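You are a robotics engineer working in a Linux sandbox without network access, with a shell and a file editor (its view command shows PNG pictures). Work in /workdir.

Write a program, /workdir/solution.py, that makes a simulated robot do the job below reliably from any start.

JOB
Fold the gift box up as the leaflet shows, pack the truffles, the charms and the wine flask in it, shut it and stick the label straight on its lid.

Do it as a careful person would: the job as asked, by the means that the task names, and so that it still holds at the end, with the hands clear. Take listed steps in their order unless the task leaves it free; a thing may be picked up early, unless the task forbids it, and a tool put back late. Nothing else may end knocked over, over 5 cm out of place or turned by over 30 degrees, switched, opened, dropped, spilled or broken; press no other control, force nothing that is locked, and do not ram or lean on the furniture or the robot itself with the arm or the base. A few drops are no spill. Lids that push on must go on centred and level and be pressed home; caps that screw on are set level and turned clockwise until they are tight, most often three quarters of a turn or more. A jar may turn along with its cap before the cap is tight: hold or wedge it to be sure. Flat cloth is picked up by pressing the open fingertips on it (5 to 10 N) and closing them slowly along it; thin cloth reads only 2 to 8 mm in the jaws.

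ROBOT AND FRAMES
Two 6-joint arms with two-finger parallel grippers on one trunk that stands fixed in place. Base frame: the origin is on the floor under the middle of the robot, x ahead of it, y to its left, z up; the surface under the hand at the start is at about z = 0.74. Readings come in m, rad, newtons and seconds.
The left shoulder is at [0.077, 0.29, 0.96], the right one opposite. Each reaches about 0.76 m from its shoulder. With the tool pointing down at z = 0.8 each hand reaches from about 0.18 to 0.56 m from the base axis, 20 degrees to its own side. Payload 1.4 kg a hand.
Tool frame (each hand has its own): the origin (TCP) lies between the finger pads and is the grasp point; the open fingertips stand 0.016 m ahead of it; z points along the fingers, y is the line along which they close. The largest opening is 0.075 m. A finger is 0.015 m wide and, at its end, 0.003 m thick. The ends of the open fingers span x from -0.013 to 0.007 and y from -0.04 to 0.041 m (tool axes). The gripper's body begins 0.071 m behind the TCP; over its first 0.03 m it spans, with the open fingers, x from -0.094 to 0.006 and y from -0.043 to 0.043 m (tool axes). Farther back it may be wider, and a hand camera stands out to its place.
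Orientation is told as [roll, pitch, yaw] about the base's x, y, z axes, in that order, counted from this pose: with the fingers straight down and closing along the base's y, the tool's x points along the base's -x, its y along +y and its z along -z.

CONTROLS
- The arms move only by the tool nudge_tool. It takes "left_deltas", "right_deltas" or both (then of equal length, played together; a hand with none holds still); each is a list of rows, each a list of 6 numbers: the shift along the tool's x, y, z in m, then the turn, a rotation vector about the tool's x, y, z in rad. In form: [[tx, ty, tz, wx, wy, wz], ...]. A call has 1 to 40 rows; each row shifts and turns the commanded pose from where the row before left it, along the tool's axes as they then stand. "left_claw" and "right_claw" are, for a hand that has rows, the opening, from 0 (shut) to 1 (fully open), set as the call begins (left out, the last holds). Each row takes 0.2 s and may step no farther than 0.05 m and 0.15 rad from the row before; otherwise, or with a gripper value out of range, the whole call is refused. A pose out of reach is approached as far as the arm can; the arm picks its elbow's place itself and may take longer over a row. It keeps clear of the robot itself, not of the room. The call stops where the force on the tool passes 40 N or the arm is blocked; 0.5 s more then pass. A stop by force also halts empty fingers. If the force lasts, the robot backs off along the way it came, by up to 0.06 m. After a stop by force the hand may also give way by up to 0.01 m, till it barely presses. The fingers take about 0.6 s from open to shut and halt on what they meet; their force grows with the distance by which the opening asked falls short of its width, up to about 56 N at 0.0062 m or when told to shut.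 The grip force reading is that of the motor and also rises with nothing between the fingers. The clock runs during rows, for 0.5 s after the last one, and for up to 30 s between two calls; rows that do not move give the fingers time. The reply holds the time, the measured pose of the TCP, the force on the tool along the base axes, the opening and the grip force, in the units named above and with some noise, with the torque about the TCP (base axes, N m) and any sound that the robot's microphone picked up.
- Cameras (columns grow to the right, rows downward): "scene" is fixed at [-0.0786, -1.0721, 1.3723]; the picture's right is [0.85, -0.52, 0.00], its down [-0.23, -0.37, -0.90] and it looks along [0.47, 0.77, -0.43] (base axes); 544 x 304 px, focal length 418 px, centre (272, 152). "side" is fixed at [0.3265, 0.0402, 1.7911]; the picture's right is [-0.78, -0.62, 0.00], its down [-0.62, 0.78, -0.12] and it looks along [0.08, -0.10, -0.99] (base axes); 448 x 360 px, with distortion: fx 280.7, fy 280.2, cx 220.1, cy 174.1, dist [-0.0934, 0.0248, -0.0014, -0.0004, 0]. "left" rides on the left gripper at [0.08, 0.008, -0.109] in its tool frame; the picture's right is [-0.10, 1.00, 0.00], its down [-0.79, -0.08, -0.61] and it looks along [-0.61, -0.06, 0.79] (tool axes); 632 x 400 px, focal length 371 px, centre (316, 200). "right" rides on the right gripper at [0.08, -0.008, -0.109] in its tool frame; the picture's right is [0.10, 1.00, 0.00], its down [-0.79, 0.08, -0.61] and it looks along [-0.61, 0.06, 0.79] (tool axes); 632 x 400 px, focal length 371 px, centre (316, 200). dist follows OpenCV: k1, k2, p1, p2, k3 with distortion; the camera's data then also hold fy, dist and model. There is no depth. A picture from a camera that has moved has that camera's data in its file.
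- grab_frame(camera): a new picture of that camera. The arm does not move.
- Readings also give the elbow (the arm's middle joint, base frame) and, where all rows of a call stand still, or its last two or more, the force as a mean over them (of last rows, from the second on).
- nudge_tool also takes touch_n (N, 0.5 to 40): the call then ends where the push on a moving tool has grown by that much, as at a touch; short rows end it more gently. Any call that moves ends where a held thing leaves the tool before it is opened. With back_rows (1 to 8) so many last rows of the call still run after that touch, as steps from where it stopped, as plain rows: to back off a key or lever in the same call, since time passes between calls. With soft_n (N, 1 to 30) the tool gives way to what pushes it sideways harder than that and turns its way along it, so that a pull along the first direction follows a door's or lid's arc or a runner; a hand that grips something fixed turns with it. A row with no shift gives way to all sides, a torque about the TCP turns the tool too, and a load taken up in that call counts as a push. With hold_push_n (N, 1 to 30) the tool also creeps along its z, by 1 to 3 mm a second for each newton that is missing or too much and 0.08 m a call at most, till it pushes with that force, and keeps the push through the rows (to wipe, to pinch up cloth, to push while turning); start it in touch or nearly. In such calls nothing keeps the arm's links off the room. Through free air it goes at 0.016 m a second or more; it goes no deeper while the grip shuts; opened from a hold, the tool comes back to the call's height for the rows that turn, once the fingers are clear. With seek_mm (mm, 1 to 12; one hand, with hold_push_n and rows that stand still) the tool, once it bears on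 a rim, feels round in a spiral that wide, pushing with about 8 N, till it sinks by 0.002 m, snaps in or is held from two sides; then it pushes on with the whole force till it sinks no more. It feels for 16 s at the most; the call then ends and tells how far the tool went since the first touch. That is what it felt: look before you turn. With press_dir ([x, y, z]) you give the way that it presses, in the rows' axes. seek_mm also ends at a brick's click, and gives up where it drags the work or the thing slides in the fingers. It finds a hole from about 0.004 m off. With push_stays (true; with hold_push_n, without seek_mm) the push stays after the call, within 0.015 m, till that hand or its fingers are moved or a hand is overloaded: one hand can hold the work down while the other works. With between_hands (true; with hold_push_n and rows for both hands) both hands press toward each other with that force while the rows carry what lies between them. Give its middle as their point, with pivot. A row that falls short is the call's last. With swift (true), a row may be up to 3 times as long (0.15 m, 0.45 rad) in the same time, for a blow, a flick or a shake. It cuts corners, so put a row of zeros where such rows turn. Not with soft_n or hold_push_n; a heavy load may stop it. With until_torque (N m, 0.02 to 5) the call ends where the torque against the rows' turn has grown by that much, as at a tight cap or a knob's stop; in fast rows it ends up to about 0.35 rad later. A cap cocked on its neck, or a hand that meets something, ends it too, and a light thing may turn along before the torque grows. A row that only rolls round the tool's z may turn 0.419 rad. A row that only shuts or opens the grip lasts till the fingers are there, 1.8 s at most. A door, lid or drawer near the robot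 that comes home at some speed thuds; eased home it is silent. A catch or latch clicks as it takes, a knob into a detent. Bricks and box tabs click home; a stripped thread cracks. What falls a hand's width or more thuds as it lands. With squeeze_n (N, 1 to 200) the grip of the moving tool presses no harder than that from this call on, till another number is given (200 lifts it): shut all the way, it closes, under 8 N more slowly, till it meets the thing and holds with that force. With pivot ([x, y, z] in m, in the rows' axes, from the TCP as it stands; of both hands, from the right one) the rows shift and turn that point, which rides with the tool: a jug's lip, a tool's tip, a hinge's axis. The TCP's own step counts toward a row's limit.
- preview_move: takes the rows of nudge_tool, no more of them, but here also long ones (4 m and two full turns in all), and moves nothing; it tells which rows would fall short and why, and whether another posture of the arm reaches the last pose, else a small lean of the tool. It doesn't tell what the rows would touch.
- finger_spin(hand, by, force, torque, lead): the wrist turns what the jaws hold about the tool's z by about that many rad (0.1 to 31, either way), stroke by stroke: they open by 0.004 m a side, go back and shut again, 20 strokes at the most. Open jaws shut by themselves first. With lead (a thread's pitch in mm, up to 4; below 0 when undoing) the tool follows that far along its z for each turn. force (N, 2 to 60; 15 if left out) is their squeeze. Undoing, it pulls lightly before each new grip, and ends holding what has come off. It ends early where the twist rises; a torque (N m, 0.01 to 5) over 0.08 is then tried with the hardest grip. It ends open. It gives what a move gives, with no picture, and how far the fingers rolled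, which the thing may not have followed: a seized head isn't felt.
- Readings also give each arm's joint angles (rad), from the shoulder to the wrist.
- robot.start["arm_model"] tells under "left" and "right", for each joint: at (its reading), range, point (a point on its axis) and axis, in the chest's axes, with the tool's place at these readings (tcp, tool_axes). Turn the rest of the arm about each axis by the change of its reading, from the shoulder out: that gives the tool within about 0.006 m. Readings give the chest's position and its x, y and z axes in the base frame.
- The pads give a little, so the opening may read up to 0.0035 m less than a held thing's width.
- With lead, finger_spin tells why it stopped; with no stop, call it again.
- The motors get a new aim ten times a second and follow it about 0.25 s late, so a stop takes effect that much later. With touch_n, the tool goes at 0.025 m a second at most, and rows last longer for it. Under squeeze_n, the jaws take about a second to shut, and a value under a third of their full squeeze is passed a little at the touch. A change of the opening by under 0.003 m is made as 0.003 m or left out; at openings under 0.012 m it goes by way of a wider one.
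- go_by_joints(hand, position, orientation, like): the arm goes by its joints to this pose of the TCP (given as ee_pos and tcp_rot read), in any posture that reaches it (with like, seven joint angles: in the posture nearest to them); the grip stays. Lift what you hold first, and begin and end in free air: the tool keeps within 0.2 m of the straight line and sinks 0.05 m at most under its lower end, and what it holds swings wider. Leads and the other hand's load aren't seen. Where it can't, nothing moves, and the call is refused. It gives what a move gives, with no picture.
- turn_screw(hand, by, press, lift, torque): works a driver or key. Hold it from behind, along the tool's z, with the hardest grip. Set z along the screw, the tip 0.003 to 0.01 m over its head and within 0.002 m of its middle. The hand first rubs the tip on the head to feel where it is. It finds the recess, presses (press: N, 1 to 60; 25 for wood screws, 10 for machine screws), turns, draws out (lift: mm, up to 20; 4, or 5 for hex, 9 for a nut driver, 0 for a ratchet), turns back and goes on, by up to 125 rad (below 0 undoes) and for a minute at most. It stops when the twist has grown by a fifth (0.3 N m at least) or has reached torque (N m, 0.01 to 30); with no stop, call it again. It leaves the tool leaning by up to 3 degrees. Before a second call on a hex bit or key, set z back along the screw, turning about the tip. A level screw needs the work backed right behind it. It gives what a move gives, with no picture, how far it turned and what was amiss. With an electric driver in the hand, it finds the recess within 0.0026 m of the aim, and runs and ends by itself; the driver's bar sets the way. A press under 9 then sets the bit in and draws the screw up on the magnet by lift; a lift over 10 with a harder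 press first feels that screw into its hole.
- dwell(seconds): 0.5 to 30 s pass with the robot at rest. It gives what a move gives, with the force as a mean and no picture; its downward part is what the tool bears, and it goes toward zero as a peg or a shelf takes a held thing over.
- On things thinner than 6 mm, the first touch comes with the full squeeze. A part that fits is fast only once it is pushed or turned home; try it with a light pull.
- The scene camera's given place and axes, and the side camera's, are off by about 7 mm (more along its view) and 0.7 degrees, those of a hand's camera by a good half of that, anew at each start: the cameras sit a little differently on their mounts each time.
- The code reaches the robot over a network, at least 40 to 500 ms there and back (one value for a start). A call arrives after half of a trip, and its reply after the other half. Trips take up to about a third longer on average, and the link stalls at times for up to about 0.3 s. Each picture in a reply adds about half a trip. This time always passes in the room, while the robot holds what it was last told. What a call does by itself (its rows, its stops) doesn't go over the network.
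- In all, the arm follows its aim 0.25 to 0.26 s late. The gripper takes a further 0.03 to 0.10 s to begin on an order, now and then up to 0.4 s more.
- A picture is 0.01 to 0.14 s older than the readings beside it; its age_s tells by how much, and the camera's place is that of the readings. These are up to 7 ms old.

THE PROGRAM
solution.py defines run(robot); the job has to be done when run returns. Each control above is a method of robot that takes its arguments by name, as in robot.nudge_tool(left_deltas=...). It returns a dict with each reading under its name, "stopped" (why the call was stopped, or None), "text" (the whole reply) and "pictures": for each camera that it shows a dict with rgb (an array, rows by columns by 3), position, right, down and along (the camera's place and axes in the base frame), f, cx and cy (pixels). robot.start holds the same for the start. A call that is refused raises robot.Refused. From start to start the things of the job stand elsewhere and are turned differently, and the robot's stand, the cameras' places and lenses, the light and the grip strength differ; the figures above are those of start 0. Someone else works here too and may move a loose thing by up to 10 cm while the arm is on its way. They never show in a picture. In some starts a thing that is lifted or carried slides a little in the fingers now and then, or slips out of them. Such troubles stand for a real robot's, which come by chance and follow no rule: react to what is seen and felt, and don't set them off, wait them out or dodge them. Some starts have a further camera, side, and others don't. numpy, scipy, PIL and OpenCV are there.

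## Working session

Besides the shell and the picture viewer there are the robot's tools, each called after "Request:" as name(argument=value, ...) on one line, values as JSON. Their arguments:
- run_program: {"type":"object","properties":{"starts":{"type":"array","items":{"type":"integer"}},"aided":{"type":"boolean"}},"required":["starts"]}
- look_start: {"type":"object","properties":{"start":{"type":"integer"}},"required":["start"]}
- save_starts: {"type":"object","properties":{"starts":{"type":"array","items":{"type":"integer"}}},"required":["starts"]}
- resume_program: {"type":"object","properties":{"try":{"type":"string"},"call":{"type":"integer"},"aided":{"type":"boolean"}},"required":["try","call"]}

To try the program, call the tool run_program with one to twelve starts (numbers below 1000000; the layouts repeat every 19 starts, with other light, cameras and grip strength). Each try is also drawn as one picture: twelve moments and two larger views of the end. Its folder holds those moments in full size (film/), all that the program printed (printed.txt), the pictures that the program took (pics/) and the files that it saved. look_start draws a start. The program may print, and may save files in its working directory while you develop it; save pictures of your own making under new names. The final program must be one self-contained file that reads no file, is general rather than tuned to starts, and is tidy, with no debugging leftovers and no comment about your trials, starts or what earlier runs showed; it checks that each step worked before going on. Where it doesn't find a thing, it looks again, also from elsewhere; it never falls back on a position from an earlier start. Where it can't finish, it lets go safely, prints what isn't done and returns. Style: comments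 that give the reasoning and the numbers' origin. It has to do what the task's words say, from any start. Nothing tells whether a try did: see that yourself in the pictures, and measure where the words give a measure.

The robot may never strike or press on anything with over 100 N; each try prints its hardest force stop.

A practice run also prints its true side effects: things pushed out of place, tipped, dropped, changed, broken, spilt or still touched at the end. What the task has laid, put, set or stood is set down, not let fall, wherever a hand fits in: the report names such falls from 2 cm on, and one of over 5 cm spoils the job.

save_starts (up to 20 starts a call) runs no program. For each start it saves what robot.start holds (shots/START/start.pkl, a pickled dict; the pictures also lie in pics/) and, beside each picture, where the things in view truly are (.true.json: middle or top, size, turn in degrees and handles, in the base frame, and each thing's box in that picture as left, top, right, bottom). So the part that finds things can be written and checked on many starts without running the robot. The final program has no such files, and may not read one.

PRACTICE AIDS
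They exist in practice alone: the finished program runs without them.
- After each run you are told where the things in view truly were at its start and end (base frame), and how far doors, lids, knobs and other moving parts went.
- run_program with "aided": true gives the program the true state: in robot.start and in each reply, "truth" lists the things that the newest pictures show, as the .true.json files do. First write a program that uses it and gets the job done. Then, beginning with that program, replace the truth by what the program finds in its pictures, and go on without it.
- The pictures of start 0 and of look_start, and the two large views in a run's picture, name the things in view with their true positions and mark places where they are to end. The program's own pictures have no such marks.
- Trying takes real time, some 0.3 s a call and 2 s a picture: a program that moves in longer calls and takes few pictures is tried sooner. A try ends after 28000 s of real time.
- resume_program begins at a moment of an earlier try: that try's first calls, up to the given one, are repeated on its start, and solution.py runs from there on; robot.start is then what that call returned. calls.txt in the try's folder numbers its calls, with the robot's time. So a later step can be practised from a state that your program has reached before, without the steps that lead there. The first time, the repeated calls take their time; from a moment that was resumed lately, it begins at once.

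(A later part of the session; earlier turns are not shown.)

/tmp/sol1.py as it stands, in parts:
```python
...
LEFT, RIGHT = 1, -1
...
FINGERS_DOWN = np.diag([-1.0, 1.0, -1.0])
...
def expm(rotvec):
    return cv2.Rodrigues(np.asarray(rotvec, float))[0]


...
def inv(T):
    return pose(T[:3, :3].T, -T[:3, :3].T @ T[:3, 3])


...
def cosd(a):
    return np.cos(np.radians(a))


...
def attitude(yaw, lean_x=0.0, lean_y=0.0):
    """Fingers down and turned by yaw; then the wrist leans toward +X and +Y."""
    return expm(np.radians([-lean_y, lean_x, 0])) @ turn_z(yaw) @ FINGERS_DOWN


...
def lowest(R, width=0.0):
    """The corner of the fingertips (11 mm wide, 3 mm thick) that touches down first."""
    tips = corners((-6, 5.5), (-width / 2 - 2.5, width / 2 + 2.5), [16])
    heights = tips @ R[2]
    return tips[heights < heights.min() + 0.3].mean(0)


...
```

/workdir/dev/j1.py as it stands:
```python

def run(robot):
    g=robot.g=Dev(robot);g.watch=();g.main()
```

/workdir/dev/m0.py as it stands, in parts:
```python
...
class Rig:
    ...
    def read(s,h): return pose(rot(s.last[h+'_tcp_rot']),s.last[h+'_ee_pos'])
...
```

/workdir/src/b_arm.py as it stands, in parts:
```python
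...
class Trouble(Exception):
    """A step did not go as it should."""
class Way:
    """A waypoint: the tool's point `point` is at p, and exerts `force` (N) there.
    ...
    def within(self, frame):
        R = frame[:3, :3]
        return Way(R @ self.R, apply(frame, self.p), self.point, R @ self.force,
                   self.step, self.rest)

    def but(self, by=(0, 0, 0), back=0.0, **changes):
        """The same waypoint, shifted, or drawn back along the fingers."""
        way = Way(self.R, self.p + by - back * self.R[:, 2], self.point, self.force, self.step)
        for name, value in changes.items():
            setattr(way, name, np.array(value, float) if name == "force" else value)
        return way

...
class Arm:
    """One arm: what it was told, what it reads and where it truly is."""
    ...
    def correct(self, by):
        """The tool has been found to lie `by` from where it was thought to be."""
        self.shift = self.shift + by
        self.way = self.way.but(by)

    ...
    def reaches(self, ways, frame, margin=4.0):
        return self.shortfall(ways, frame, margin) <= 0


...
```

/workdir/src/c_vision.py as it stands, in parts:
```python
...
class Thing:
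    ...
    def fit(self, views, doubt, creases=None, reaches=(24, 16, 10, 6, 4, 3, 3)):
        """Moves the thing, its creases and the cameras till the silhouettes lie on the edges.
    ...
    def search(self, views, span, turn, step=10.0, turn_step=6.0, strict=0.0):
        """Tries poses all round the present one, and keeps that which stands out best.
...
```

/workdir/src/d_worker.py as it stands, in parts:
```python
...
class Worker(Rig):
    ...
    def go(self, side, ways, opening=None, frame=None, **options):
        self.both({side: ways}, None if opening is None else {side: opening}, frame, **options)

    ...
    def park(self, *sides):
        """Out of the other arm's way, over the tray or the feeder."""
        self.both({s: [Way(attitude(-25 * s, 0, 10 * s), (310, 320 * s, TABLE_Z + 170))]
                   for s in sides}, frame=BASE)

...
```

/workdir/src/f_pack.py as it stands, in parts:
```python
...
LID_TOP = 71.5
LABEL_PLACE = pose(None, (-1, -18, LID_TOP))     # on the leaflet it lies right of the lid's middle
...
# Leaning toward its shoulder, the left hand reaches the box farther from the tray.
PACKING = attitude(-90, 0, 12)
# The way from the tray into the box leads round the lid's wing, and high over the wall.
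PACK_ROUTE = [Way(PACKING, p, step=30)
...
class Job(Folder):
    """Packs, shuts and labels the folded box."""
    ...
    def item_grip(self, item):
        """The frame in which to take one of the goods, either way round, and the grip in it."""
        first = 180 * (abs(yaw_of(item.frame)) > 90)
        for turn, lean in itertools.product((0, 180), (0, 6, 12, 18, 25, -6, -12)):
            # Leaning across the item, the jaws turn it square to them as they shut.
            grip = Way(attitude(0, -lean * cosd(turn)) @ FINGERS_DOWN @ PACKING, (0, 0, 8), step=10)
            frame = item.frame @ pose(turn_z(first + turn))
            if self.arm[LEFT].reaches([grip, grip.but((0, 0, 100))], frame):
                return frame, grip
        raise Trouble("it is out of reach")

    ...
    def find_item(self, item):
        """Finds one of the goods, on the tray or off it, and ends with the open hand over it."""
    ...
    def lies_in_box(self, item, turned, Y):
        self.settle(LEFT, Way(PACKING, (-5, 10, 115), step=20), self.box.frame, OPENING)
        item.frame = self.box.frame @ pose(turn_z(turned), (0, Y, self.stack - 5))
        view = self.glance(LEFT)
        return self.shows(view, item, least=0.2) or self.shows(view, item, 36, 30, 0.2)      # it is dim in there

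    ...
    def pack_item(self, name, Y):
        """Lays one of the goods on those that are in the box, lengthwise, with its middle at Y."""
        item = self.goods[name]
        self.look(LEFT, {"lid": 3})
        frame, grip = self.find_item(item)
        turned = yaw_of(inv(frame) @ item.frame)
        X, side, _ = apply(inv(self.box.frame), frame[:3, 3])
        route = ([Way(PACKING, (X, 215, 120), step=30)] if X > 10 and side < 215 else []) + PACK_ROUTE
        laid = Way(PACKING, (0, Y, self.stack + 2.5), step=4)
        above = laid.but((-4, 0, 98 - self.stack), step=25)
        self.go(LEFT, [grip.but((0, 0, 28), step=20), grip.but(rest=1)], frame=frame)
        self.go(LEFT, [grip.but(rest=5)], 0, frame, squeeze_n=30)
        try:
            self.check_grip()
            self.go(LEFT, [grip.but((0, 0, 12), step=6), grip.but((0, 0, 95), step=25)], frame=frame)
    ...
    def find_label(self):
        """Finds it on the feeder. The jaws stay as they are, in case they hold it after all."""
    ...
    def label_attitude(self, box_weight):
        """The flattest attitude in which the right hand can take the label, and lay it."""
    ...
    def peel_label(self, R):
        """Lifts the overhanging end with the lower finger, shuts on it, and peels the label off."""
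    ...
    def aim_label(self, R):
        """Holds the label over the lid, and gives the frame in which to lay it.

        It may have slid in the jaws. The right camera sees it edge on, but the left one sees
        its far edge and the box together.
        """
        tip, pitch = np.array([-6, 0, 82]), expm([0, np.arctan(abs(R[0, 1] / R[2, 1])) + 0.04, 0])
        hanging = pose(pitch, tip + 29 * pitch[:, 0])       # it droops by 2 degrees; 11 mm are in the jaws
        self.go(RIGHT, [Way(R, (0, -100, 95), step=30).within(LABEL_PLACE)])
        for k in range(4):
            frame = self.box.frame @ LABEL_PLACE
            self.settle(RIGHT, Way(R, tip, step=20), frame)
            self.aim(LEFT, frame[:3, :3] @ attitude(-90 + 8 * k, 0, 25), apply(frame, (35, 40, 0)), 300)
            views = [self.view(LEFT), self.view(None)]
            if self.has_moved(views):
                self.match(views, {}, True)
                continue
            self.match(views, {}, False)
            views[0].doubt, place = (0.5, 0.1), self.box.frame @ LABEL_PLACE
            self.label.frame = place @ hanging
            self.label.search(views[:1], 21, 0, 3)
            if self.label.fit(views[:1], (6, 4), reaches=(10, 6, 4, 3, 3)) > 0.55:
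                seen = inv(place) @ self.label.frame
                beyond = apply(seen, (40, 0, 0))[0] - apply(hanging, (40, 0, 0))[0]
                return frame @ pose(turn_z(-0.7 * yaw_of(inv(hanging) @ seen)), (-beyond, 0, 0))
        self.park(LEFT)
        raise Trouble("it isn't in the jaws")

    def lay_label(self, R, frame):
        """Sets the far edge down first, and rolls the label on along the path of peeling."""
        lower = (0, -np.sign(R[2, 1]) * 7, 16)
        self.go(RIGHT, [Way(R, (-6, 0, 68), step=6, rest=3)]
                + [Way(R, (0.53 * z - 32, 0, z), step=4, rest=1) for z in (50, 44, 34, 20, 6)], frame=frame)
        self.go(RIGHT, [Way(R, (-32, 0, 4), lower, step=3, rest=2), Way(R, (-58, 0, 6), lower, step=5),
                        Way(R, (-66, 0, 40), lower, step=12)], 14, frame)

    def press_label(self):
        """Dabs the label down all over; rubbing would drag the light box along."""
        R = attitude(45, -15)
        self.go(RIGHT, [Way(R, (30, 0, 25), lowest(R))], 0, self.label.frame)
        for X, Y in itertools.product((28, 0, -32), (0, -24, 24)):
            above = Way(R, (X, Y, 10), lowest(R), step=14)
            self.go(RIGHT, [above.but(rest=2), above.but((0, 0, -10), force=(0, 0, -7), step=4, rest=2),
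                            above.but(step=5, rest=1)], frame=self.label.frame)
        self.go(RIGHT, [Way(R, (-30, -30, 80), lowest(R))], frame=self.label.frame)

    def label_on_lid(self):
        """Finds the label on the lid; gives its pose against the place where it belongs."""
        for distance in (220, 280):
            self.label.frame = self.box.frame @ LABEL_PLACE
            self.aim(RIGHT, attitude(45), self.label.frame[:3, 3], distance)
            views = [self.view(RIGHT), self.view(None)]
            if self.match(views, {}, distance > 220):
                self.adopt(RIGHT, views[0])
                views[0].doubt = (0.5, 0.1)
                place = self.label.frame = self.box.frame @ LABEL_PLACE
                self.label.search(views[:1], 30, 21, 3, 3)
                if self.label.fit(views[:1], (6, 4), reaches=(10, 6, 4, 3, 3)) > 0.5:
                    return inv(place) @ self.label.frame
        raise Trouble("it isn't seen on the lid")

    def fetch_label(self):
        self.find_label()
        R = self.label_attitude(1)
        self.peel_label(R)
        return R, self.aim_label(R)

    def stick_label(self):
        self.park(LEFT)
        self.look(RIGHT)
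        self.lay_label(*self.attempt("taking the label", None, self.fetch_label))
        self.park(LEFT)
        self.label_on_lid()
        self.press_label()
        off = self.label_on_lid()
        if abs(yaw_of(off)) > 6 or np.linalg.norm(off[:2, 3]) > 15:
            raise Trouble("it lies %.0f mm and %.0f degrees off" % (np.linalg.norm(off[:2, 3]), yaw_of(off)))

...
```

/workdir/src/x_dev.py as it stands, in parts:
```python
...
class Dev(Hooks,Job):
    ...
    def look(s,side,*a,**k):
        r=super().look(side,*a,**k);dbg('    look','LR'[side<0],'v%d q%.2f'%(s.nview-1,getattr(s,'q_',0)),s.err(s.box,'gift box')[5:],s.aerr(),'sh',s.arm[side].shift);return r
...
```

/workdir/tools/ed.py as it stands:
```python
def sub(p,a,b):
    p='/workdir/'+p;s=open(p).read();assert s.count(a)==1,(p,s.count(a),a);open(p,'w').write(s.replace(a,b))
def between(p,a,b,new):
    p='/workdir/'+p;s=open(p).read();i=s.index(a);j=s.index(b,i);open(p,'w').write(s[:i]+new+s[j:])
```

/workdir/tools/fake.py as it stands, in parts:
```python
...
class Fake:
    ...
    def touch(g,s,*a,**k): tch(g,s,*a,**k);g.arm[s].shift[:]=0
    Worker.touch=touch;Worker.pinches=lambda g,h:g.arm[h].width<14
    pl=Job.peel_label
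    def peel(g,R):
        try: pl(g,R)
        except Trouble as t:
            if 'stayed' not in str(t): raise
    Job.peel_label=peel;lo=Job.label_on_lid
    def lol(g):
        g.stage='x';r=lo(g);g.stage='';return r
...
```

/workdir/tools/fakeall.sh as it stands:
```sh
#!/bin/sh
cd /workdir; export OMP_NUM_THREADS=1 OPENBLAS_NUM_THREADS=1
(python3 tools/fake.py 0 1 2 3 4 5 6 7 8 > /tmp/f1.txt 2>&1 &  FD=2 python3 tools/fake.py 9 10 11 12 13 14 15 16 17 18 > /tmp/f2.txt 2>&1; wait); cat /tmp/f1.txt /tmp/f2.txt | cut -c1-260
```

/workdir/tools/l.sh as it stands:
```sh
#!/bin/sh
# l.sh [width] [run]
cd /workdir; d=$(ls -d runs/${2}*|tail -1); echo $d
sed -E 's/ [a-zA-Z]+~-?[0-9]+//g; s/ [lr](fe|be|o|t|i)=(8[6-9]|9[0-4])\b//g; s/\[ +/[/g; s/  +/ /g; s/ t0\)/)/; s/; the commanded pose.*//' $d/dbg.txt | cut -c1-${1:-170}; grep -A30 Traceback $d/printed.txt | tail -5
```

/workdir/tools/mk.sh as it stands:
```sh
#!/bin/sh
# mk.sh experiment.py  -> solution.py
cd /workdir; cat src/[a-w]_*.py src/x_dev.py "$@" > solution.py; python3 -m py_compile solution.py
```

View /workdir/v/a.png

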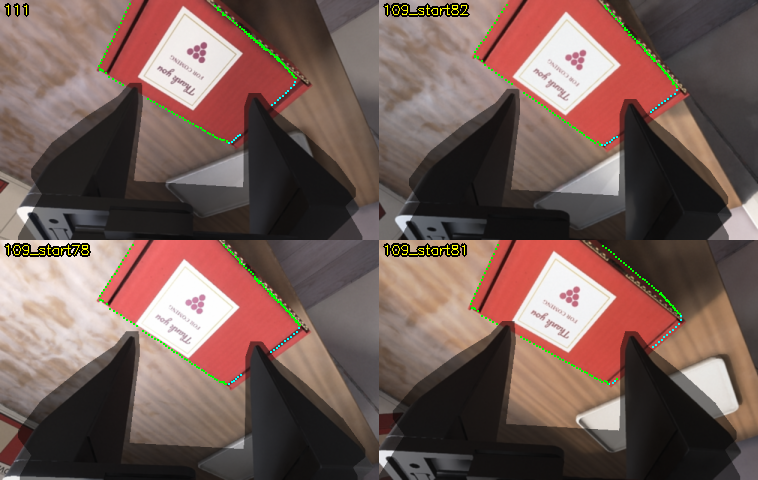

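```bash
cd /workdir; PYTHONPATH=tools python3 - <<'E'
from ed import *
between('src/f_pack.py','    def press_label(self):','    def stick_label(self):','''    def press_label(self):
        """Dabs the label down all over; rubbing would drag the light box along."""
        R, frame = attitude(45, -15), inv(self.box.frame) @ self.label.frame
        self.go(RIGHT, [Way(R, (0, 0, 25), lowest(R)).within(frame)], 0)
        self.touch(RIGHT, frame[:3, :3] @ R, frame[:2, 3], LID_TOP, lowest(R), 8)
        for X, Y in itertools.product((0, 28, -32), (0, -24, 24)):
            above = Way(R, (X, Y, 12), lowest(R), step=14).within(frame)
            down = above.but((0, 0, -12), force=(0, 0, -7), step=4, rest=2)
            self.go(RIGHT, [above.but(rest=2), down, above.but(step=5, rest=1)])
        self.go(RIGHT, [Way(R, (-30, -30, 80), lowest(R)).within(frame)])

    def label_on_lid(self):
        """Finds the label on the lid; gives its pose against the place where it belongs."""
        for k in range(3):
            views = self.look(RIGHT, spot=(0, 135 + 10 * k, 200))
            views[0].doubt = (0.5, 0.1)
            place = self.label.frame = self.box.frame @ LABEL_PLACE
            self.label.search(views[:1], 30, 21, 3, 3)
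            if self.label.fit(views[:1], (6, 4), reaches=(10, 6, 4, 3, 3)) > 0.6:
                return inv(place) @ self.label.frame
        raise Trouble("it isn't seen on the lid")

    def fetch_label(self):
        self.look(RIGHT)
        at_box = self.arm[RIGHT].shift
        self.find_label()
        R = self.label_attitude(1)
        self.peel_label(R)
        self.arm[RIGHT].correct(at_box - self.arm[RIGHT].shift)
        return R, self.aim_label(R)

''')
sub('src/f_pack.py','''        self.park(LEFT)
        self.look(RIGHT)
        self.lay_label(''','''        self.park(LEFT)
        self.look(RIGHT)
        self.lay_label(''')
sub('src/f_pack.py','''        self.look(RIGHT)
        at_box = self.arm[RIGHT].shift
        self.find_label()''','''        self.find_label()''')
sub('src/f_pack.py','def fetch_label(self):','def fetch_label(self, shift_at_box):')
sub('src/f_pack.py','correct(at_box - ','correct(shift_at_box - ')
sub('src/f_pack.py','None, self.fetch_label))','None, self.fetch_label, self.arm[RIGHT].shift))')
E
python3 - <<'E'
import re
p='/workdir/tools/fake.py';s=open(p).read()
s=s.replace("""    pl=Job.peel_label
    def peel(g,R):
        try: pl(g,R)
        except Trouble as t:
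            if 'stayed' not in str(t): raise
    Job.peel_label=peel;lo=Job.label_on_lid
""","""    al=Job.aim_label;ast=Arm.astray;Arm.astray=lambda a,limit=8:limit<13 and ast(a,limit)
    def aiml(g,R):
        g.stage='x';r=al(g,R);g.stage='';return r
    Job.aim_label=aiml;lo=Job.label_on_lid
""")
open(p,'w').write(s)
E
tools/mk.sh dev/j1.py; time tools/fakeall.sh
```

```text
0 t=743 328,-37,1 330,-81,-2 330,1,0 330,49,0 362,-35,26 342,13,10 ([0.0, 0.0], 52, 0, 1) 
     
1 t=758 328,-51,3 331,-94,-1 330,-3,0 331,49,0 360,-16,27 350,-19,16 ([0.0, 0.0], 52, 12, -1) 
     reachR-3@fold_win:1794
2 t=736 328,-10,1 332,-11,-3 332,0,-2 338,114,-4 367,-1,27 352,45,9 ([0.0, 0.0], 52, 0, 1) 
     
3 t=758 319,-24,0 333,-60,3 330,0,0 334,47,2 358,-1,27 347,-23,16 ([0.0, 0.0], 52, 12, -1) 
     reachR-2@fold_win:1794
4 t=746 325,-143,3 327,-180,0 324,-83,-5 331,-5,3 358,-124,27 334,-63,7 ([0.0, 0.0], 58, 0, 1) 
     rotR-2@lift_fro:1316 rotL-2@close_li:1839
5 t=741 319,-61,1 333,-104,1 329,-1,0 337,49,1 358,-39,27 348,-28,15 ([0.0, 0.0], 52, 12, -1) 
     arms-1@lift_fro:1303 reachR-3@fold_win:1794
6 t=742 327,-34,0 333,-64,-2 331,-1,-1 330,50,0 362,-1,27 343,13,10 ([0.0, 0.0], 52, 0, 1) 
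     
7 t=726 320,-20,0 331,-15,-1 329,1,0 331,67,0 358,0,27 342,8,10 ([0.0, 0.0], 52, 0, 1) 
     
8 t=731 320,-43,0 334,-77,-1 330,1,0 330,51,0 357,-11,27 341,5,9 ([0.0, 0.0], 52, 0, 1) 
     
9 t=730 337,-77,2 337,-120,-2 344,-12,-5 342,51,-3 383,-40,22 348,3,9 ([0.0, 0.0], 52, 0, 1) 
     arms-9@lift_fro:1305 shelfL-7@carry:1224/shut:1882 shelfL-7@look:950/work:1860 shelfL-7@fold_win:1794 arms-2@lay_labe:1966
10 t=758 318,-30,-1 329,-67,0 329,0,0 330,49,0 358,-3,27 347,-6,17 ([0.0, 0.0], 52, 12, -1) 
     
11 t=728 335,-13,3 330,-9,0 333,0,-1 335,68,-2 369,4,25 343,50,8 ([0.0, 0.0], 52, 0, 1) 
     
12 t=761 320,-54,0 328,-101,1 330,-1,0 330,50,0 358,-31,27 349,-20,16 ([0.0, 0.0], 52, 12, -1) 
     
13 t=739 321,-37,0 328,-67,2 330,1,0 331,48,0 359,1,27 347,-21,16 ([0.0, 0.0], 52, 12, -1) 
     wall-9@find_ite:1703 reachR-2@fold_win:1794
14 t=721 319,-14,0 329,-1,0 331,0,0 331,101,1 358,-1,27 350,-8,17 ([0.0, 0.0], 52, 12, -1) 
     reachR-6@fold_win:1794
15 t=742 317,-67,1 331,-105,0 330,-1,0 330,49,0 358,-44,27 339,11,11 ([0.0, 0.0], 52, 0, 1) 
     
16 t=743 319,-20,0 330,-10,0 330,-1,0 330,90,2 358,0,27 352,-3,16 ([0.0, 0.0], 52, 12, -1) 
     reachR-2@fold_win:1794
17 t=737 339,-130,8 346,-154,3 332,-39,-1 330,-5,-1 363,-84,27 336,-25,12 ([0.0, 0.0], 52, 0, 1) 
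     
18 t=734 321,-18,0 331,-21,0 331,1,0 330,49,0 359,-1,27 348,-17,16 ([0.0, 0.0], 52, 12, -1) 
     
real	8m11.815s
user	15m32.805s
sys	0m0.331s
```

```bash
cd /workdir; PYTHONPATH=tools python3 - <<'E'
from ed import *
sub('src/f_pack.py','''PACKING = attitude(-90, 0, 12)
''','''LEAN = expm([np.radians(-12), 0, 0])
PACKING = LEAN @ attitude(-90)
''')
sub('src/f_pack.py',"grip = Way(attitude(0, -lean * cosd(turn)) @ FINGERS_DOWN @ PACKING, (0, 0, 8), step=10)","grip = Way(attitude(-90, -lean * cosd(turn)), (0, 0, 8), step=10)")
sub('src/f_pack.py',"reaches([grip, grip.but((0, 0, 100))], frame)","reaches([grip.but((0, 0, 100), R=R) for R in (grip.R, LEAN @ grip.R)], frame)")
sub('src/f_pack.py',"""        frame, grip = self.find_item(item)
""","""        frame, grip = self.find_item(item)
        grip = grip.but(R=LEAN @ grip.R)
""")
sub('src/f_pack.py',"Way(PACKING, (-5, 10, 115), step=20)","Way(PACKING, (-5, 35, 115), step=20)")
sub('src/f_pack.py',"if self.arm[LEFT].reaches([grip.but((0, 0, 100), R=R) for R in (grip.R, LEAN @ grip.R)], frame):","""ways = [grip.but((0, 0, z), R=R) for z in (0, 100) for R in (grip.R, LEAN @ grip.R)]
            if self.arm[LEFT].reaches(ways, frame):""")
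E
tools/mk.sh dev/j1.py; python3 tools/fake.py 13 | cut -c1-200
```

```text
13 t=740 321,-37,0 328,-67,2 330,1,0 331,48,0 359,1,27 347,-21,16 ([0.0, 0.0], 52, 12, -1) 
     reachR-2@fold_win:1797
```

Request:
run_program(starts=[96,102,103,105,106,107], aided=true)

```text
start 96: the program ran to its end; ended at 71 s after 38 calls; force stops 0; side effects: none; picture: runs/112_start96/film.png
truly, at the start (base frame, m): gift box middle [0.324, -0.036, 0.741], turned -121.0 degrees; truffles middle [0.369, 0.286, 0.753], turned -81.0 degrees; gift box inside top [0.328, -0.038, 0.743], turned -121.0 degrees; charms middle [0.285, 0.274, 0.753], turned -81.0 degrees; wine flask middle [0.453, 0.299, 0.755], turned 9.0 degrees; label middle [0.338, -0.446, 0.815], turned -64.0 degrees; gift box left front ear middle [0.306, 0.11, 0.741], turned to -0.0 degrees (shut 90.0, open 0.0); gift box right outer wall middle [0.258, -0.146, 0.741], turned to -0.0 degrees (shut 90.0, open 0.0); gift box right front ear middle [0.187, -0.087, 0.741], turned to -0.0 degrees (shut 90.0, open 0.0); gift box front wall middle [0.246, 0.012, 0.741], turned to 0.0 degrees (shut 90.0, open 0.0); gift box right wall top middle [0.238, -0.179, 0.741], turned to 0.0 degrees (shut 90.0, open 0.0); gift tray middle [0.369, 0.286, 0.746], turned -81.0 degrees; gift box left wall top middle [0.411, 0.108, 0.741], turned to 0.0 degrees (shut 90.0, open 0.0); gift box left outer wall middle [0.391, 0.075, 0.741], turned to -0.0 degrees (shut 90.0, open 0.0); gift box left inner wall middle [0.431, 0.141, 0.741], turned to 0.0 degrees (shut 90.0, open 0.0); gift box right back ear middle [0.343, -0.181, 0.741], turned to 0.0 degrees (shut 90.0, open 0.0)
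truly, at the end (base frame, m): gift box middle [0.324, -0.036, 0.741], turned -121.0 degrees; truffles middle [0.369, 0.286, 0.753], turned -81.0 degrees; gift box inside top [0.328, -0.038, 0.743], turned -121.0 degrees; charms middle [0.285, 0.274, 0.753], turned -81.0 degrees; wine flask middle [0.453, 0.299, 0.755], turned 9.0 degrees; label middle [0.338, -0.446, 0.815], turned -64.0 degrees; label feeder middle [0.377, -0.427, 0.777], turned -64.0 degrees; gift box right back ear middle [0.343, -0.181, 0.741], turned to 0.0 degrees (shut 90.0, open 0.0); gift box right inner wall middle [0.218, -0.212, 0.741], turned to 0.0 degrees (shut 90.0, open 0.0); gift box right lid wing middle [0.425, -0.222, 0.741], turned to 0.0 degrees (shut 90.0, open 0.0); gift box right wall top middle [0.238, -0.179, 0.741], turned to 0.0 degrees (shut 90.0, open 0.0); gift box leaflet middle [0.778, -0.025, 0.873], turned -78.0 degrees; gift box right outer wall middle [0.258, -0.146, 0.741], turned to -0.0 degrees (shut 90.0, open 0.0); gift box left inner wall middle [0.431, 0.141, 0.741], turned to 0.0 degrees (shut 90.0, open 0.0); gift box left lid wing middle [0.536, -0.037, 0.741], turned to 0.0 degrees (shut 90.0, open 0.0); gift box left back ear middle [0.462, 0.016, 0.741], turned to 0.0 degrees (shut 90.0, open 0.0)
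truly, parts that move: gift box left front ear turns from 90 (shut) to 0 (open) degrees: -0 at the start, -0 to -0 on the way, -0 at the end; gift box right outer wall turns from 90 (shut) to 0 (open) degrees: -0 at the start, -0 to -0 on the way, -0 at the end; gift box right front ear turns from 90 (shut) to 0 (open) degrees: -0 at the start, -0 to -0 on the way, -0 at the end; gift box front wall turns from 90 (shut) to 0 (open) degrees: 0 at the start, 0 to 0 on the way, 0 at the end; gift box right wall top turns from 90 (shut) to 0 (open) degrees: 0 at the start, 0 to 0 on the way, 0 at the end; gift box left wall top turns from 90 (shut) to 0 (open) degrees: 0 at the start, 0 to 0 on the way, 0 at the end; gift box left outer wall turns from 90 (shut) to 0 (open) degrees: -0 at the start, -0 to -0 on the way, -0 at the end; gift box left inner wall turns from 90 (shut) to 0 (open) degrees: 0 at the start, 0 to 0 on the way, 0 at the end
STOP finding the things the tray or the label feeder isn't found

start 102: the program ran to its end; ended at 814 s after 385 calls; force stops 1, the hardest at 42 N; side effects: gb label is still touched; picture: runs/112_start102/film.png
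truly, at the start (base frame, m): gift box middle [0.383, 0.024, 0.741], turned -70.0 degrees; truffles middle [0.388, 0.352, 0.753], turned 74.0 degrees; gift box inside top [0.387, 0.026, 0.743], turned -70.0 degrees; charms middle [0.47, 0.328, 0.753], turned 74.0 degrees; wine flask middle [0.307, 0.376, 0.755], turned 164.0 degrees; label middle [0.395, -0.358, 0.815], turned -105.0 degrees; label feeder middle [0.437, -0.369, 0.777], turned -105.0 degrees; gift box left inner wall middle [0.313, 0.218, 0.741], turned to 0.0 degrees (shut 90.0, open 0.0); gift tray middle [0.388, 0.352, 0.746], turned 74.0 degrees; gift box left wall top middle [0.326, 0.182, 0.741], turned to 0.0 degrees (shut 90.0, open 0.0); gift box left outer wall middle [0.339, 0.146, 0.741], turned to -0.0 degrees (shut 90.0, open 0.0); gift box left back ear middle [0.429, 0.164, 0.741], turned to 0.0 degrees (shut 90.0, open 0.0); gift box left front ear middle [0.259, 0.101, 0.741], turned to -0.0 degrees (shut 90.0, open 0.0); gift box left lid wing middle [0.517, 0.189, 0.741], turned to 0.0 degrees (shut 90.0, open 0.0); gift box right inner wall middle [0.454, -0.169, 0.741], turned to 0.0 degrees (shut 90.0, open 0.0); gift box right front ear middle [0.338, -0.115, 0.741], turned to -0.0 degrees (shut 90.0, open 0.0)
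truly, at the end (base frame, m): gift box middle [0.339, 0.014, 0.741], turned -79.0 degrees; truffles middle [0.34, 0.022, 0.751], turned -79.0 degrees; gift box inside top [0.343, 0.015, 0.743], turned -79.0 degrees; charms middle [0.342, 0.014, 0.768], turned 100.0 degrees; wine flask middle [0.338, 0.03, 0.786], turned 11.0 degrees; label middle [0.315, -0.366, 1.001], turned -180.0 degrees; gift tray middle [0.388, 0.352, 0.746], turned 74.0 degrees; gift box left wall top middle [0.323, 0.103, 0.812], turned to 91.8 degrees (shut 90.0, open 0.0); gift box left outer wall middle [0.322, 0.106, 0.777], turned to 89.6 degrees (shut 90.0, open 0.0); gift box left back ear middle [0.353, 0.108, 0.775], turned to 89.5 degrees (shut 90.0, open 0.0); gift box left inner wall middle [0.323, 0.099, 0.777], turned to 87.7 degrees (shut 90.0, open 0.0); gift box left lid wing middle [0.326, 0.095, 0.784], turned to 90.4 degrees (shut 90.0, open 0.0); gift box left front ear middle [0.292, 0.097, 0.776], turned to 89.5 degrees (shut 90.0, open 0.0); label feeder middle [0.437, -0.369, 0.777], turned -105.0 degrees; gift box lid middle [0.34, 0.014, 0.81], turned to 91.3 degrees (shut 90.0, open 0.0); gift box back wall middle [0.394, 0.024, 0.777], turned to 91.1 degrees (shut 90.0, open 0.0)
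truly, parts that move: gift box left inner wall turns from 90 (shut) to 0 (open) degrees: 0 at the start, 0 to 110.8 on the way, 87.7 at the end; gift box left wall top turns from 90 (shut) to 0 (open) degrees: 0 at the start, 0 to 96 on the way, 91.8 at the end; gift box left outer wall turns from 90 (shut) to 0 (open) degrees: -0 at the start, -0.4 to 90.4 on the way, 89.6 at the end; gift box left back ear turns from 90 (shut) to 0 (open) degrees: 0 at the start, 0 to 125.8 on the way, 89.5 at the end; gift box left front ear turns from 90 (shut) to 0 (open) degrees: -0 at the start, -22.4 to 147.7 on the way, 89.5 at the end; gift box left lid wing turns from 90 (shut) to 0 (open) degrees: 0 at the start, -1.4 to 158.2 on the way, 90.4 at the end; gift box right inner wall turns from 90 (shut) to 0 (open) degrees: 0 at the start, 0 to 107.3 on the way, 86.4 at the end; gift box right front ear turns from 90 (shut) to 0 (open) degrees: -0 at the start, -22.4 to 143.5 on the way, 89.5 at the end
STOP sticking the label on taking the label: the label isn't found

start 103: the program ran to its end; ended at 1007 s after 387 calls; force stops 0; side effects: none; picture: runs/112_start103/film.png
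truly, at the start (base frame, m): gift box middle [0.369, -0.037, 0.741], turned -59.0 degrees; truffles middle [0.466, 0.289, 0.753], turned -86.0 degrees; gift box inside top [0.373, -0.035, 0.743], turned -59.0 degrees; charms middle [0.381, 0.283, 0.753], turned -86.0 degrees; wine flask middle [0.551, 0.294, 0.755], turned 4.0 degrees; label middle [0.464, -0.389, 0.815], turned -124.0 degrees; gift box front wall middle [0.29, -0.083, 0.741], turned to 0.0 degrees (shut 90.0, open 0.0); gift box right front ear middle [0.35, -0.182, 0.741], turned to -0.0 degrees (shut 90.0, open 0.0); gift box right outer wall middle [0.435, -0.148, 0.741], turned to -0.0 degrees (shut 90.0, open 0.0); gift box left front ear middle [0.233, 0.017, 0.741], turned to -0.0 degrees (shut 90.0, open 0.0); gift box right wall top middle [0.454, -0.181, 0.741], turned to 0.0 degrees (shut 90.0, open 0.0); gift box left inner wall middle [0.264, 0.141, 0.741], turned to 0.0 degrees (shut 90.0, open 0.0); gift box left outer wall middle [0.304, 0.075, 0.741], turned to -0.0 degrees (shut 90.0, open 0.0); gift box back wall middle [0.449, 0.01, 0.741], turned to -0.0 degrees (shut 90.0, open 0.0); gift box left wall top middle [0.284, 0.108, 0.741], turned to -0.0 degrees (shut 90.0, open 0.0); gift box right back ear middle [0.506, -0.09, 0.741], turned to 0.0 degrees (shut 90.0, open 0.0)
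truly, at the end (base frame, m): gift box middle [0.33, 0.001, 0.741], turned -81.0 degrees; truffles middle [0.327, 0.012, 0.751], turned -81.0 degrees; gift box inside top [0.334, 0.002, 0.743], turned -81.0 degrees; wine flask middle [0.328, 0.004, 0.786], turned 8.0 degrees; label middle [0.333, -0.017, 0.812], turned -83.0 degrees; gift tray middle [0.477, 0.293, 0.746], turned -85.0 degrees; gift box left wall top middle [0.317, 0.09, 0.812], turned to 91.0 degrees (shut 90.0, open 0.0); gift box left outer wall middle [0.316, 0.094, 0.777], turned to 89.6 degrees (shut 90.0, open 0.0); gift box left back ear middle [0.347, 0.095, 0.775], turned to 89.5 degrees (shut 90.0, open 0.0); gift box left inner wall middle [0.317, 0.087, 0.777], turned to 88.4 degrees (shut 90.0, open 0.0); gift box left lid wing middle [0.32, 0.082, 0.784], turned to 91.8 degrees (shut 90.0, open 0.0); gift box left front ear middle [0.285, 0.086, 0.776], turned to 89.5 degrees (shut 90.0, open 0.0); label feeder middle [0.5, -0.412, 0.777], turned -124.0 degrees; gift box right wall top middle [0.344, -0.088, 0.812], turned to 92.8 degrees (shut 90.0, open 0.0); gift box right outer wall middle [0.344, -0.091, 0.777], turned to 89.6 degrees (shut 90.0, open 0.0); gift box right inner wall middle [0.343, -0.084, 0.777], turned to 86.6 degrees (shut 90.0, open 0.0)
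truly, parts that move: gift box front wall turns from 90 (shut) to 0 (open) degrees: 0 at the start, -55.6 to 143.5 on the way, 89.4 at the end; gift box right front ear turns from 90 (shut) to 0 (open) degrees: -0 at the start, -14.7 to 146.9 on the way, 89.5 at the end; gift box right outer wall turns from 90 (shut) to 0 (open) degrees: -0 at the start, -3.9 to 90.4 on the way, 89.6 at the end; gift box left front ear turns from 90 (shut) to 0 (open) degrees: -0 at the start, -14.7 to 142.7 on the way, 89.5 at the end; gift box right wall top turns from 90 (shut) to 0 (open) degrees: 0 at the start, 0 to 99.4 on the way, 92.8 at the end; gift box left inner wall turns from 90 (shut) to 0 (open) degrees: 0 at the start, -1.6 to 112.1 on the way, 88.4 at the end; gift box left outer wall turns from 90 (shut) to 0 (open) degrees: -0 at the start, -3 to 90.4 on the way, 89.6 at the end; gift box back wall turns from 90 (shut) to 0 (open) degrees: -0 at the start, -0.1 to 141.2 on the way, 91 at the end

start 105: the program ran to its end; ended at 128 s after 71 calls; force stops 0; side effects: none; picture: runs/112_start105/film.png
truly, at the start (base frame, m): gift box middle [0.268, -0.057, 0.741], turned -101.0 degrees; truffles middle [0.369, 0.296, 0.753], turned -98.0 degrees; gift box inside top [0.272, -0.057, 0.743], turned -101.0 degrees; charms middle [0.285, 0.308, 0.753], turned -98.0 degrees; wine flask middle [0.453, 0.283, 0.755], turned -8.0 degrees; label middle [0.305, -0.456, 0.815], turned -85.0 degrees; gift box back wall middle [0.359, -0.075, 0.741], turned to -0.0 degrees (shut 90.0, open 0.0); gift box front wall middle [0.178, -0.039, 0.741], turned to 0.0 degrees (shut 90.0, open 0.0); gift box left inner wall middle [0.309, 0.146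, 0.741], turned to 0.0 degrees (shut 90.0, open 0.0); gift box right outer wall middle [0.243, -0.183, 0.741], turned to -0.0 degrees (shut 90.0, open 0.0); gift box left wall top middle [0.301, 0.108, 0.741], turned to 0.0 degrees (shut 90.0, open 0.0); gift box left outer wall middle [0.294, 0.07, 0.741], turned to -0.0 degrees (shut 90.0, open 0.0); gift box right back ear middle [0.335, -0.187, 0.741], turned to 0.0 degrees (shut 90.0, open 0.0); gift box right front ear middle [0.157, -0.152, 0.741], turned to -0.0 degrees (shut 90.0, open 0.0); gift box left back ear middle [0.38, 0.039, 0.741], turned to 0.0 degrees (shut 90.0, open 0.0); gift box left front ear middle [0.202, 0.074, 0.741], turned to -0.0 degrees (shut 90.0, open 0.0)
truly, at the end (base frame, m): gift box middle [0.268, -0.057, 0.741], turned -101.0 degrees; truffles middle [0.369, 0.296, 0.753], turned -98.0 degrees; gift box inside top [0.272, -0.057, 0.743], turned -101.0 degrees; charms middle [0.285, 0.308, 0.753], turned -98.0 degrees; wine flask middle [0.453, 0.283, 0.755], turned -8.0 degrees; label middle [0.305, -0.456, 0.815], turned -85.0 degrees; gift box left front ear middle [0.202, 0.074, 0.741], turned to -0.0 degrees (shut 90.0, open 0.0); gift box left wall top middle [0.301, 0.108, 0.741], turned to 0.0 degrees (shut 90.0, open 0.0); gift box left outer wall middle [0.294, 0.07, 0.741], turned to -0.0 degrees (shut 90.0, open 0.0); gift box left inner wall middle [0.309, 0.146, 0.741], turned to 0.0 degrees (shut 90.0, open 0.0); gift box right back ear middle [0.335, -0.187, 0.741], turned to 0.0 degrees (shut 90.0, open 0.0); gift box right inner wall middle [0.228, -0.259, 0.741], turned to 0.0 degrees (shut 90.0, open 0.0); gift box right wall top middle [0.236, -0.221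, 0.741], turned to 0.0 degrees (shut 90.0, open 0.0); gift box right outer wall middle [0.243, -0.183, 0.741], turned to -0.0 degrees (shut 90.0, open 0.0); gift box right lid wing middle [0.426, -0.198, 0.741], turned to 0.0 degrees (shut 90.0, open 0.0); gift box front wall middle [0.178, -0.039, 0.741], turned to 0.0 degrees (shut 90.0, open 0.0)
truly, parts that move: gift box back wall turns from 90 (shut) to 0 (open) degrees: -0 at the start, -0 to -0 on the way, -0 at the end; gift box front wall turns from 90 (shut) to 0 (open) degrees: 0 at the start, 0 to 0 on the way, 0 at the end; gift box left inner wall turns from 90 (shut) to 0 (open) degrees: 0 at the start, 0 to 0 on the way, 0 at the end; gift box right outer wall turns from 90 (shut) to 0 (open) degrees: -0 at the start, -0 to -0 on the way, -0 at the end; gift box left wall top turns from 90 (shut) to 0 (open) degrees: 0 at the start, 0 to 0 on the way, 0 at the end; gift box left outer wall turns from 90 (shut) to 0 (open) degrees: -0 at the start, -0 to -0 on the way, -0 at the end; gift box right back ear turns from 90 (shut) to 0 (open) degrees: 0 at the start, 0 to 0 on the way, 0 at the end; gift box right front ear turns from 90 (shut) to 0 (open) degrees: -0 at the start, -0 to -0 on the way, -0 at the end
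STOP raising the front and back walls raising the front wall: the fingers don't find the table

start 106: the program ran to its end; ended at 327 s after 163 calls; force stops 1, the hardest at 40 N; side effects: gift box lid is still touched; gift box flap is still touched; gift box right dust is still touched; gift box left side is still touched; gift box left inner is still touched; picture: runs/112_start106/film.png
truly, at the start (base frame, m): gift box middle [0.414, -0.035, 0.741], turned -122.0 degrees; truffles middle [0.423, 0.36, 0.753], turned -98.0 degrees; gift box inside top [0.418, -0.037, 0.743], turned -122.0 degrees; charms middle [0.339, 0.372, 0.753], turned -98.0 degrees; wine flask middle [0.507, 0.347, 0.755], turned -8.0 degrees; label middle [0.447, -0.317, 0.815], turned -121.0 degrees; door lever middle [0.039, 0.622, 1.021], turned to -0.0 degrees (shut 0.0, open 40.0); gift box right front ear middle [0.277, -0.085, 0.741], turned to -0.0 degrees (shut 90.0, open 0.0); gift box front wall middle [0.336, 0.013, 0.741], turned to 0.0 degrees (shut 90.0, open 0.0); gift box right outer wall middle [0.347, -0.144, 0.741], turned to -0.0 degrees (shut 90.0, open 0.0); gift box right wall top middle [0.327, -0.178, 0.741], turned to 0.0 degrees (shut 90.0, open 0.0); gift box right inner wall middle [0.307, -0.21, 0.741], turned to 0.0 degrees (shut 90.0, open 0.0); gift tray middle [0.423, 0.36, 0.746], turned -98.0 degrees; gift box right back ear middle [0.431, -0.18, 0.741], turned to 0.0 degrees (shut 90.0, open 0.0); gift box left front ear middle [0.397, 0.111, 0.741], turned to -0.0 degrees (shut 90.0, open 0.0); gift box back wall middle [0.493, -0.083, 0.741], turned to -0.0 degrees (shut 90.0, open 0.0)
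truly, at the end (base frame, m): gift box middle [0.333, -0.01, 0.741], turned -91.0 degrees; truffles middle [0.423, 0.36, 0.753], turned -98.0 degrees; gift box inside top [0.337, -0.01, 0.743], turned -91.0 degrees; charms middle [0.339, 0.372, 0.753], turned -98.0 degrees; wine flask middle [0.507, 0.347, 0.755], turned -8.0 degrees; label middle [0.447, -0.317, 0.815], turned -121.0 degrees; gift box left front ear middle [0.3, 0.081, 0.778], turned to 89.5 degrees (shut 90.0, open 0.0); gift box left inner wall middle [0.334, 0.077, 0.78], turned to 109.4 degrees (shut 90.0, open 0.0); gift box left outer wall middle [0.334, 0.084, 0.777], turned to 89.9 degrees (shut 90.0, open 0.0); gift box left wall top middle [0.334, 0.08, 0.814], turned to 70.7 degrees (shut 90.0, open 0.0); gift box right lid wing middle [0.394, -0.119, 0.867], turned to 0.4 degrees (shut 90.0, open 0.0); gift box left back ear middle [0.369, 0.08, 0.778], turned to 89.5 degrees (shut 90.0, open 0.0); gift box tuck flap middle [0.398, -0.011, 0.954], turned to 0.0 degrees (shut 90.0, open 0.0); gift box lid middle [0.396, -0.011, 0.867], turned to 3.5 degrees (shut 90.0, open 0.0); gift box front wall middle [0.273, -0.009, 0.777], turned to 85.3 degrees (shut 90.0, open 0.0); gift box left lid wing middle [0.398, 0.097, 0.867], turned to 0.7 degrees (shut 90.0, open 0.0)
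truly, parts that move: door lever turns from 0 (shut) to 40 (open) degrees: -0 at the start, -0 to -0 on the way, -0 at the end; gift box right front ear turns from 90 (shut) to 0 (open) degrees: -0 at the start, -34.2 to 0.8 on the way, -11.3 at the end; gift box front wall turns from 90 (shut) to 0 (open) degrees: 0 at the start, -49.3 to 148.7 on the way, 85.3 at the end; gift box right outer wall turns from 90 (shut) to 0 (open) degrees: -0 at the start, -6.8 to 2.4 on the way, 0.5 at the end; gift box right wall top turns from 90 (shut) to 0 (open) degrees: 0 at the start, -3 to 0.6 on the way, 0.6 at the end; gift box right inner wall turns from 90 (shut) to 0 (open) degrees: 0 at the start, -2.6 to 0.4 on the way, 0.4 at the end; gift box right back ear turns from 90 (shut) to 0 (open) degrees: 0 at the start, -2.2 to 0.3 on the way, 0.3 at the end; gift box left front ear turns from 90 (shut) to 0 (open) degrees: -0 at the start, -34.2 to 146.5 on the way, 89.5 at the end
STOP folding the left side wall stopped in row 4 (left hand): the force on the tool passed its limit at 40 N (the readings are from after the stop); the commanded pose is now the measured one

start 107: the program ran to its end; ended at 963 s after 408 calls; force stops 0; side effects: none; picture: runs/112_start107/film.png
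truly, at the start (base frame, m): gift box middle [0.28, -0.095, 0.741], turned -105.0 degrees; truffles middle [0.367, 0.269, 0.753], turned -90.0 degrees; gift box inside top [0.284, -0.096, 0.743], turned -105.0 degrees; charms middle [0.282, 0.27, 0.753], turned -90.0 degrees; wine flask middle [0.452, 0.269, 0.755], turned 0.0 degrees; label middle [0.372, -0.445, 0.815], turned -73.0 degrees; gift box back wall middle [0.369, -0.118, 0.741], turned to -0.0 degrees (shut 90.0, open 0.0); gift box right back ear middle [0.338, -0.229, 0.741], turned to 0.0 degrees (shut 90.0, open 0.0); gift box right outer wall middle [0.247, -0.219, 0.741], turned to -0.0 degrees (shut 90.0, open 0.0); gift box left inner wall middle [0.332, 0.105, 0.741], turned to 0.0 degrees (shut 90.0, open 0.0); gift box front wall middle [0.191, -0.071, 0.741], turned to 0.0 degrees (shut 90.0, open 0.0); gift box left wall top middle [0.323, 0.068, 0.741], turned to 0.0 degrees (shut 90.0, open 0.0); gift box left back ear middle [0.397, -0.006, 0.741], turned to 0.0 degrees (shut 90.0, open 0.0); gift box lid middle [0.456, -0.141, 0.741], turned to -0.0 degrees (shut 90.0, open 0.0); gift box left outer wall middle [0.313, 0.03, 0.741], turned to -0.0 degrees (shut 90.0, open 0.0); gift box right wall top middle [0.237, -0.257, 0.741], turned to 0.0 degrees (shut 90.0, open 0.0)
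truly, at the end (base frame, m): gift box middle [0.352, -0.016, 0.741], turned -76.0 degrees; truffles middle [0.347, -0.006, 0.751], turned -76.0 degrees; gift box inside top [0.356, -0.015, 0.743], turned -76.0 degrees; charms middle [0.35, -0.017, 0.768], turned -76.0 degrees; wine flask middle [0.35, -0.011, 0.786], turned 11.0 degrees; label middle [0.36, -0.033, 0.812], turned -76.0 degrees; gift tray middle [0.367, 0.269, 0.746], turned -90.0 degrees; label feeder middle [0.413, -0.432, 0.777], turned -73.0 degrees; gift box right wall top middle [0.374, -0.104, 0.812], turned to 93.0 degrees (shut 90.0, open 0.0); gift box right front ear middle [0.343, -0.111, 0.776], turned to 89.5 degrees (shut 90.0, open 0.0); gift box right outer wall middle [0.375, -0.107, 0.777], turned to 89.6 degrees (shut 90.0, open 0.0); gift box left wall top middle [0.33, 0.071, 0.812], turned to 91.5 degrees (shut 90.0, open 0.0); gift box right inner wall middle [0.373, -0.1, 0.777], turned to 86.4 degrees (shut 90.0, open 0.0); gift box right lid wing middle [0.373, -0.094, 0.784], turned to 93.3 degrees (shut 90.0, open 0.0); gift box left outer wall middle [0.329, 0.075, 0.777], turned to 89.6 degrees (shut 90.0, open 0.0); gift box left back ear middle [0.359, 0.079, 0.775], turned to 89.5 degrees (shut 90.0, open 0.0)
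truly, parts that move: gift box back wall turns from 90 (shut) to 0 (open) degrees: -0 at the start, -0 to 139.6 on the way, 90.9 at the end; gift box right back ear turns from 90 (shut) to 0 (open) degrees: 0 at the start, -1.7 to 141.7 on the way, 89.5 at the end; gift box right outer wall turns from 90 (shut) to 0 (open) degrees: -0 at the start, -4 to 90.4 on the way, 89.6 at the end; gift box left inner wall turns from 90 (shut) to 0 (open) degrees: 0 at the start, 0 to 111.5 on the way, 87.9 at the end; gift box front wall turns from 90 (shut) to 0 (open) degrees: 0 at the start, -45.1 to 147.4 on the way, 89.4 at the end; gift box left wall top turns from 90 (shut) to 0 (open) degrees: 0 at the start, -0.1 to 98.5 on the way, 91.5 at the end; gift box left back ear turns from 90 (shut) to 0 (open) degrees: 0 at the start, 0 to 129 on the way, 89.5 at the end; gift box lid turns from 90 (shut) to 0 (open) degrees: -0 at the start, -34.8 to 91.5 on the way, 91.5 at the end
```

```bash
cd /workdir; for s in 96 105; do tools/l.sh 150 112_start$s | tail -12; done; tools/l.sh 150 112_start106 | tail -9;  for s in 102 103 107; do tools/l.sh 150 112_start$s | grep -E "!!|TROUBLE|nomatch|aimed|onlid|moved|runs" | grep -v click; done
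```

```text
runs/112_start96
 settle off 2.6
54 cal t box e(-3.6 -0.1 y-0.7) [1.7 -0.5 0.7 -0.8 2.7 0.1] [0.0 0.1 0.3 0.6 0.7 0.2]
 settle off 2.6
STOP finding the things the tray or the label feeder isn't found
 look L v24 q0.93 e(-8.2 -6.0 y-2.2) sh [-0.8 0.1 0.5]
 !! left hand out of reach, approached as far as the arm can: row 10 (row 10: the arm would meet the robot's body; short by 0.007 m and 0.0 rad)
104 c51 make_room L TROUBLE the fingers don't find the table | box(268 -57 y-11)
104 c47 lift_front TROUBLE the fingers don't find the table | box(268 -57 y-11)
 !! left hand out of reach, approached as far as the arm can: row 6 (row 6: joint 4 at its end (1 is at the shoulder); short by 0.006 m and 0.0 rad)
 settle off 39.6
 look L v26 q0.93 e(-8.3 -6.1 y-2.2) sh [-0.6 -0.1 0.3]
 !! left hand out of reach, approached as far as the arm can: row 10 (row 10: the arm would meet the robot's body; short by 0.008 m and 0.0 rad)
124 c63 make_room L TROUBLE the fingers don't find the table | box(268 -57 y-11)
124 c59 lift_front TROUBLE the fingers don't find the table | box(268 -57 y-11)
 !! left hand out of reach, approached as far as the arm can: row 6 (row 6: joint 4 at its end (1 is at the shoulder); short by 0.009 m and 0.0 rad)
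STOP raising the front and back walls raising the front wall: the fingers don't find the table
 look L v42 q0.98 e(-0.7 9.1 y1.1) rfe+4 lfe-7 lbe-7 L-9 sh [0.9 1.6 0.8]
 look R v44 q0.95 e(-1.3 8.0 y1.6) rfe+7 lfe-5 lbe+4 L-9 sh [1.1 3.2 -2.7]
 look L v46 q0.96 e(-1.2 8.7 y1.6) rfe+7 lfe-5 sh [0.9 3.0 0.4]
296 c131 take_lid | L=2 b=86 lbe=78 lfe=83 lo=32 box(332 -9 y-1)
310 c148 roll_wall L | F=85 L=4 b=85 li=36 lt=95 box(332 -9 y-1)
316 c152 pinch_wall L | F=85 L=4 b=85 li=85 lt=82 box(332 -9 y-1)
 !! stopped in row 4 (left hand): the force on the tool passed its limit at 40 N (the readings are from after the stop)
327 c157 lock_wall L TROUBLE stopped in row 4 (left hand): the force on the tool passed its limit at 40 N (the readings are from after the stop)
STOP folding the left side wall stopped in row 4 (left hand): the force on the tool passed its limit at 40 N (the readings are from after the stop)
runs/112_start102
 !! stopped in row 1 (right hand): the force on the tool passed its limit at 42 N (the readings are from after the stop)
785 c353 peel_label TROUBLE stopped in row 1 (right hand): the force on the tool passed its limit at 42 N (the readings are from after the stop)
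runs/112_start103
 !! left hand out of reach, approached as far as the arm can: row 6 (row 6: the arm would meet the robot's body; short by 0.006 m and 0.017 rad)
 !! right hand out of reach, approached as far as the arm can: row 6 (row 6: the arm would meet the other arm; short by 0.007 m and 0.0 rad)
 !! left hand out of reach, approached as far as the arm can: row 3 (row 3: the arm would meet the robot's body; short by 0.014 m and 0.07 rad)
 !! the left forearm leant on something, up to 9 N
 !! left hand out of reach, approached as far as the arm can: row 4 (row 4: the arm would meet the robot's body; short by 0.004 m and 0.017 rad)
 aimed ([0.0, 0.0], 52, 0, 1) [0.5 0.8 -1.1] v97 [0.67, 1.0, 40.0]
 onlid v99 [1.4 0.8 -0.4] true [0.1 -18.2 -2.0]
 onlid v101 [1.2 0.2 0.0] true [0.1 -18.2 -2.0]
runs/112_start107
 aimed ([0.0, 0.0], 52, 12, -1) [1.7 0.6 -0.8] v101 [0.74, 0.78, 32.0]
 onlid v103 [5.7 2.0 -0.4] true [3.6 -18.4 -0.0]
 onlid v105 [5.2 -0.0 1.1] true [3.6 -18.4 -0.0]
```

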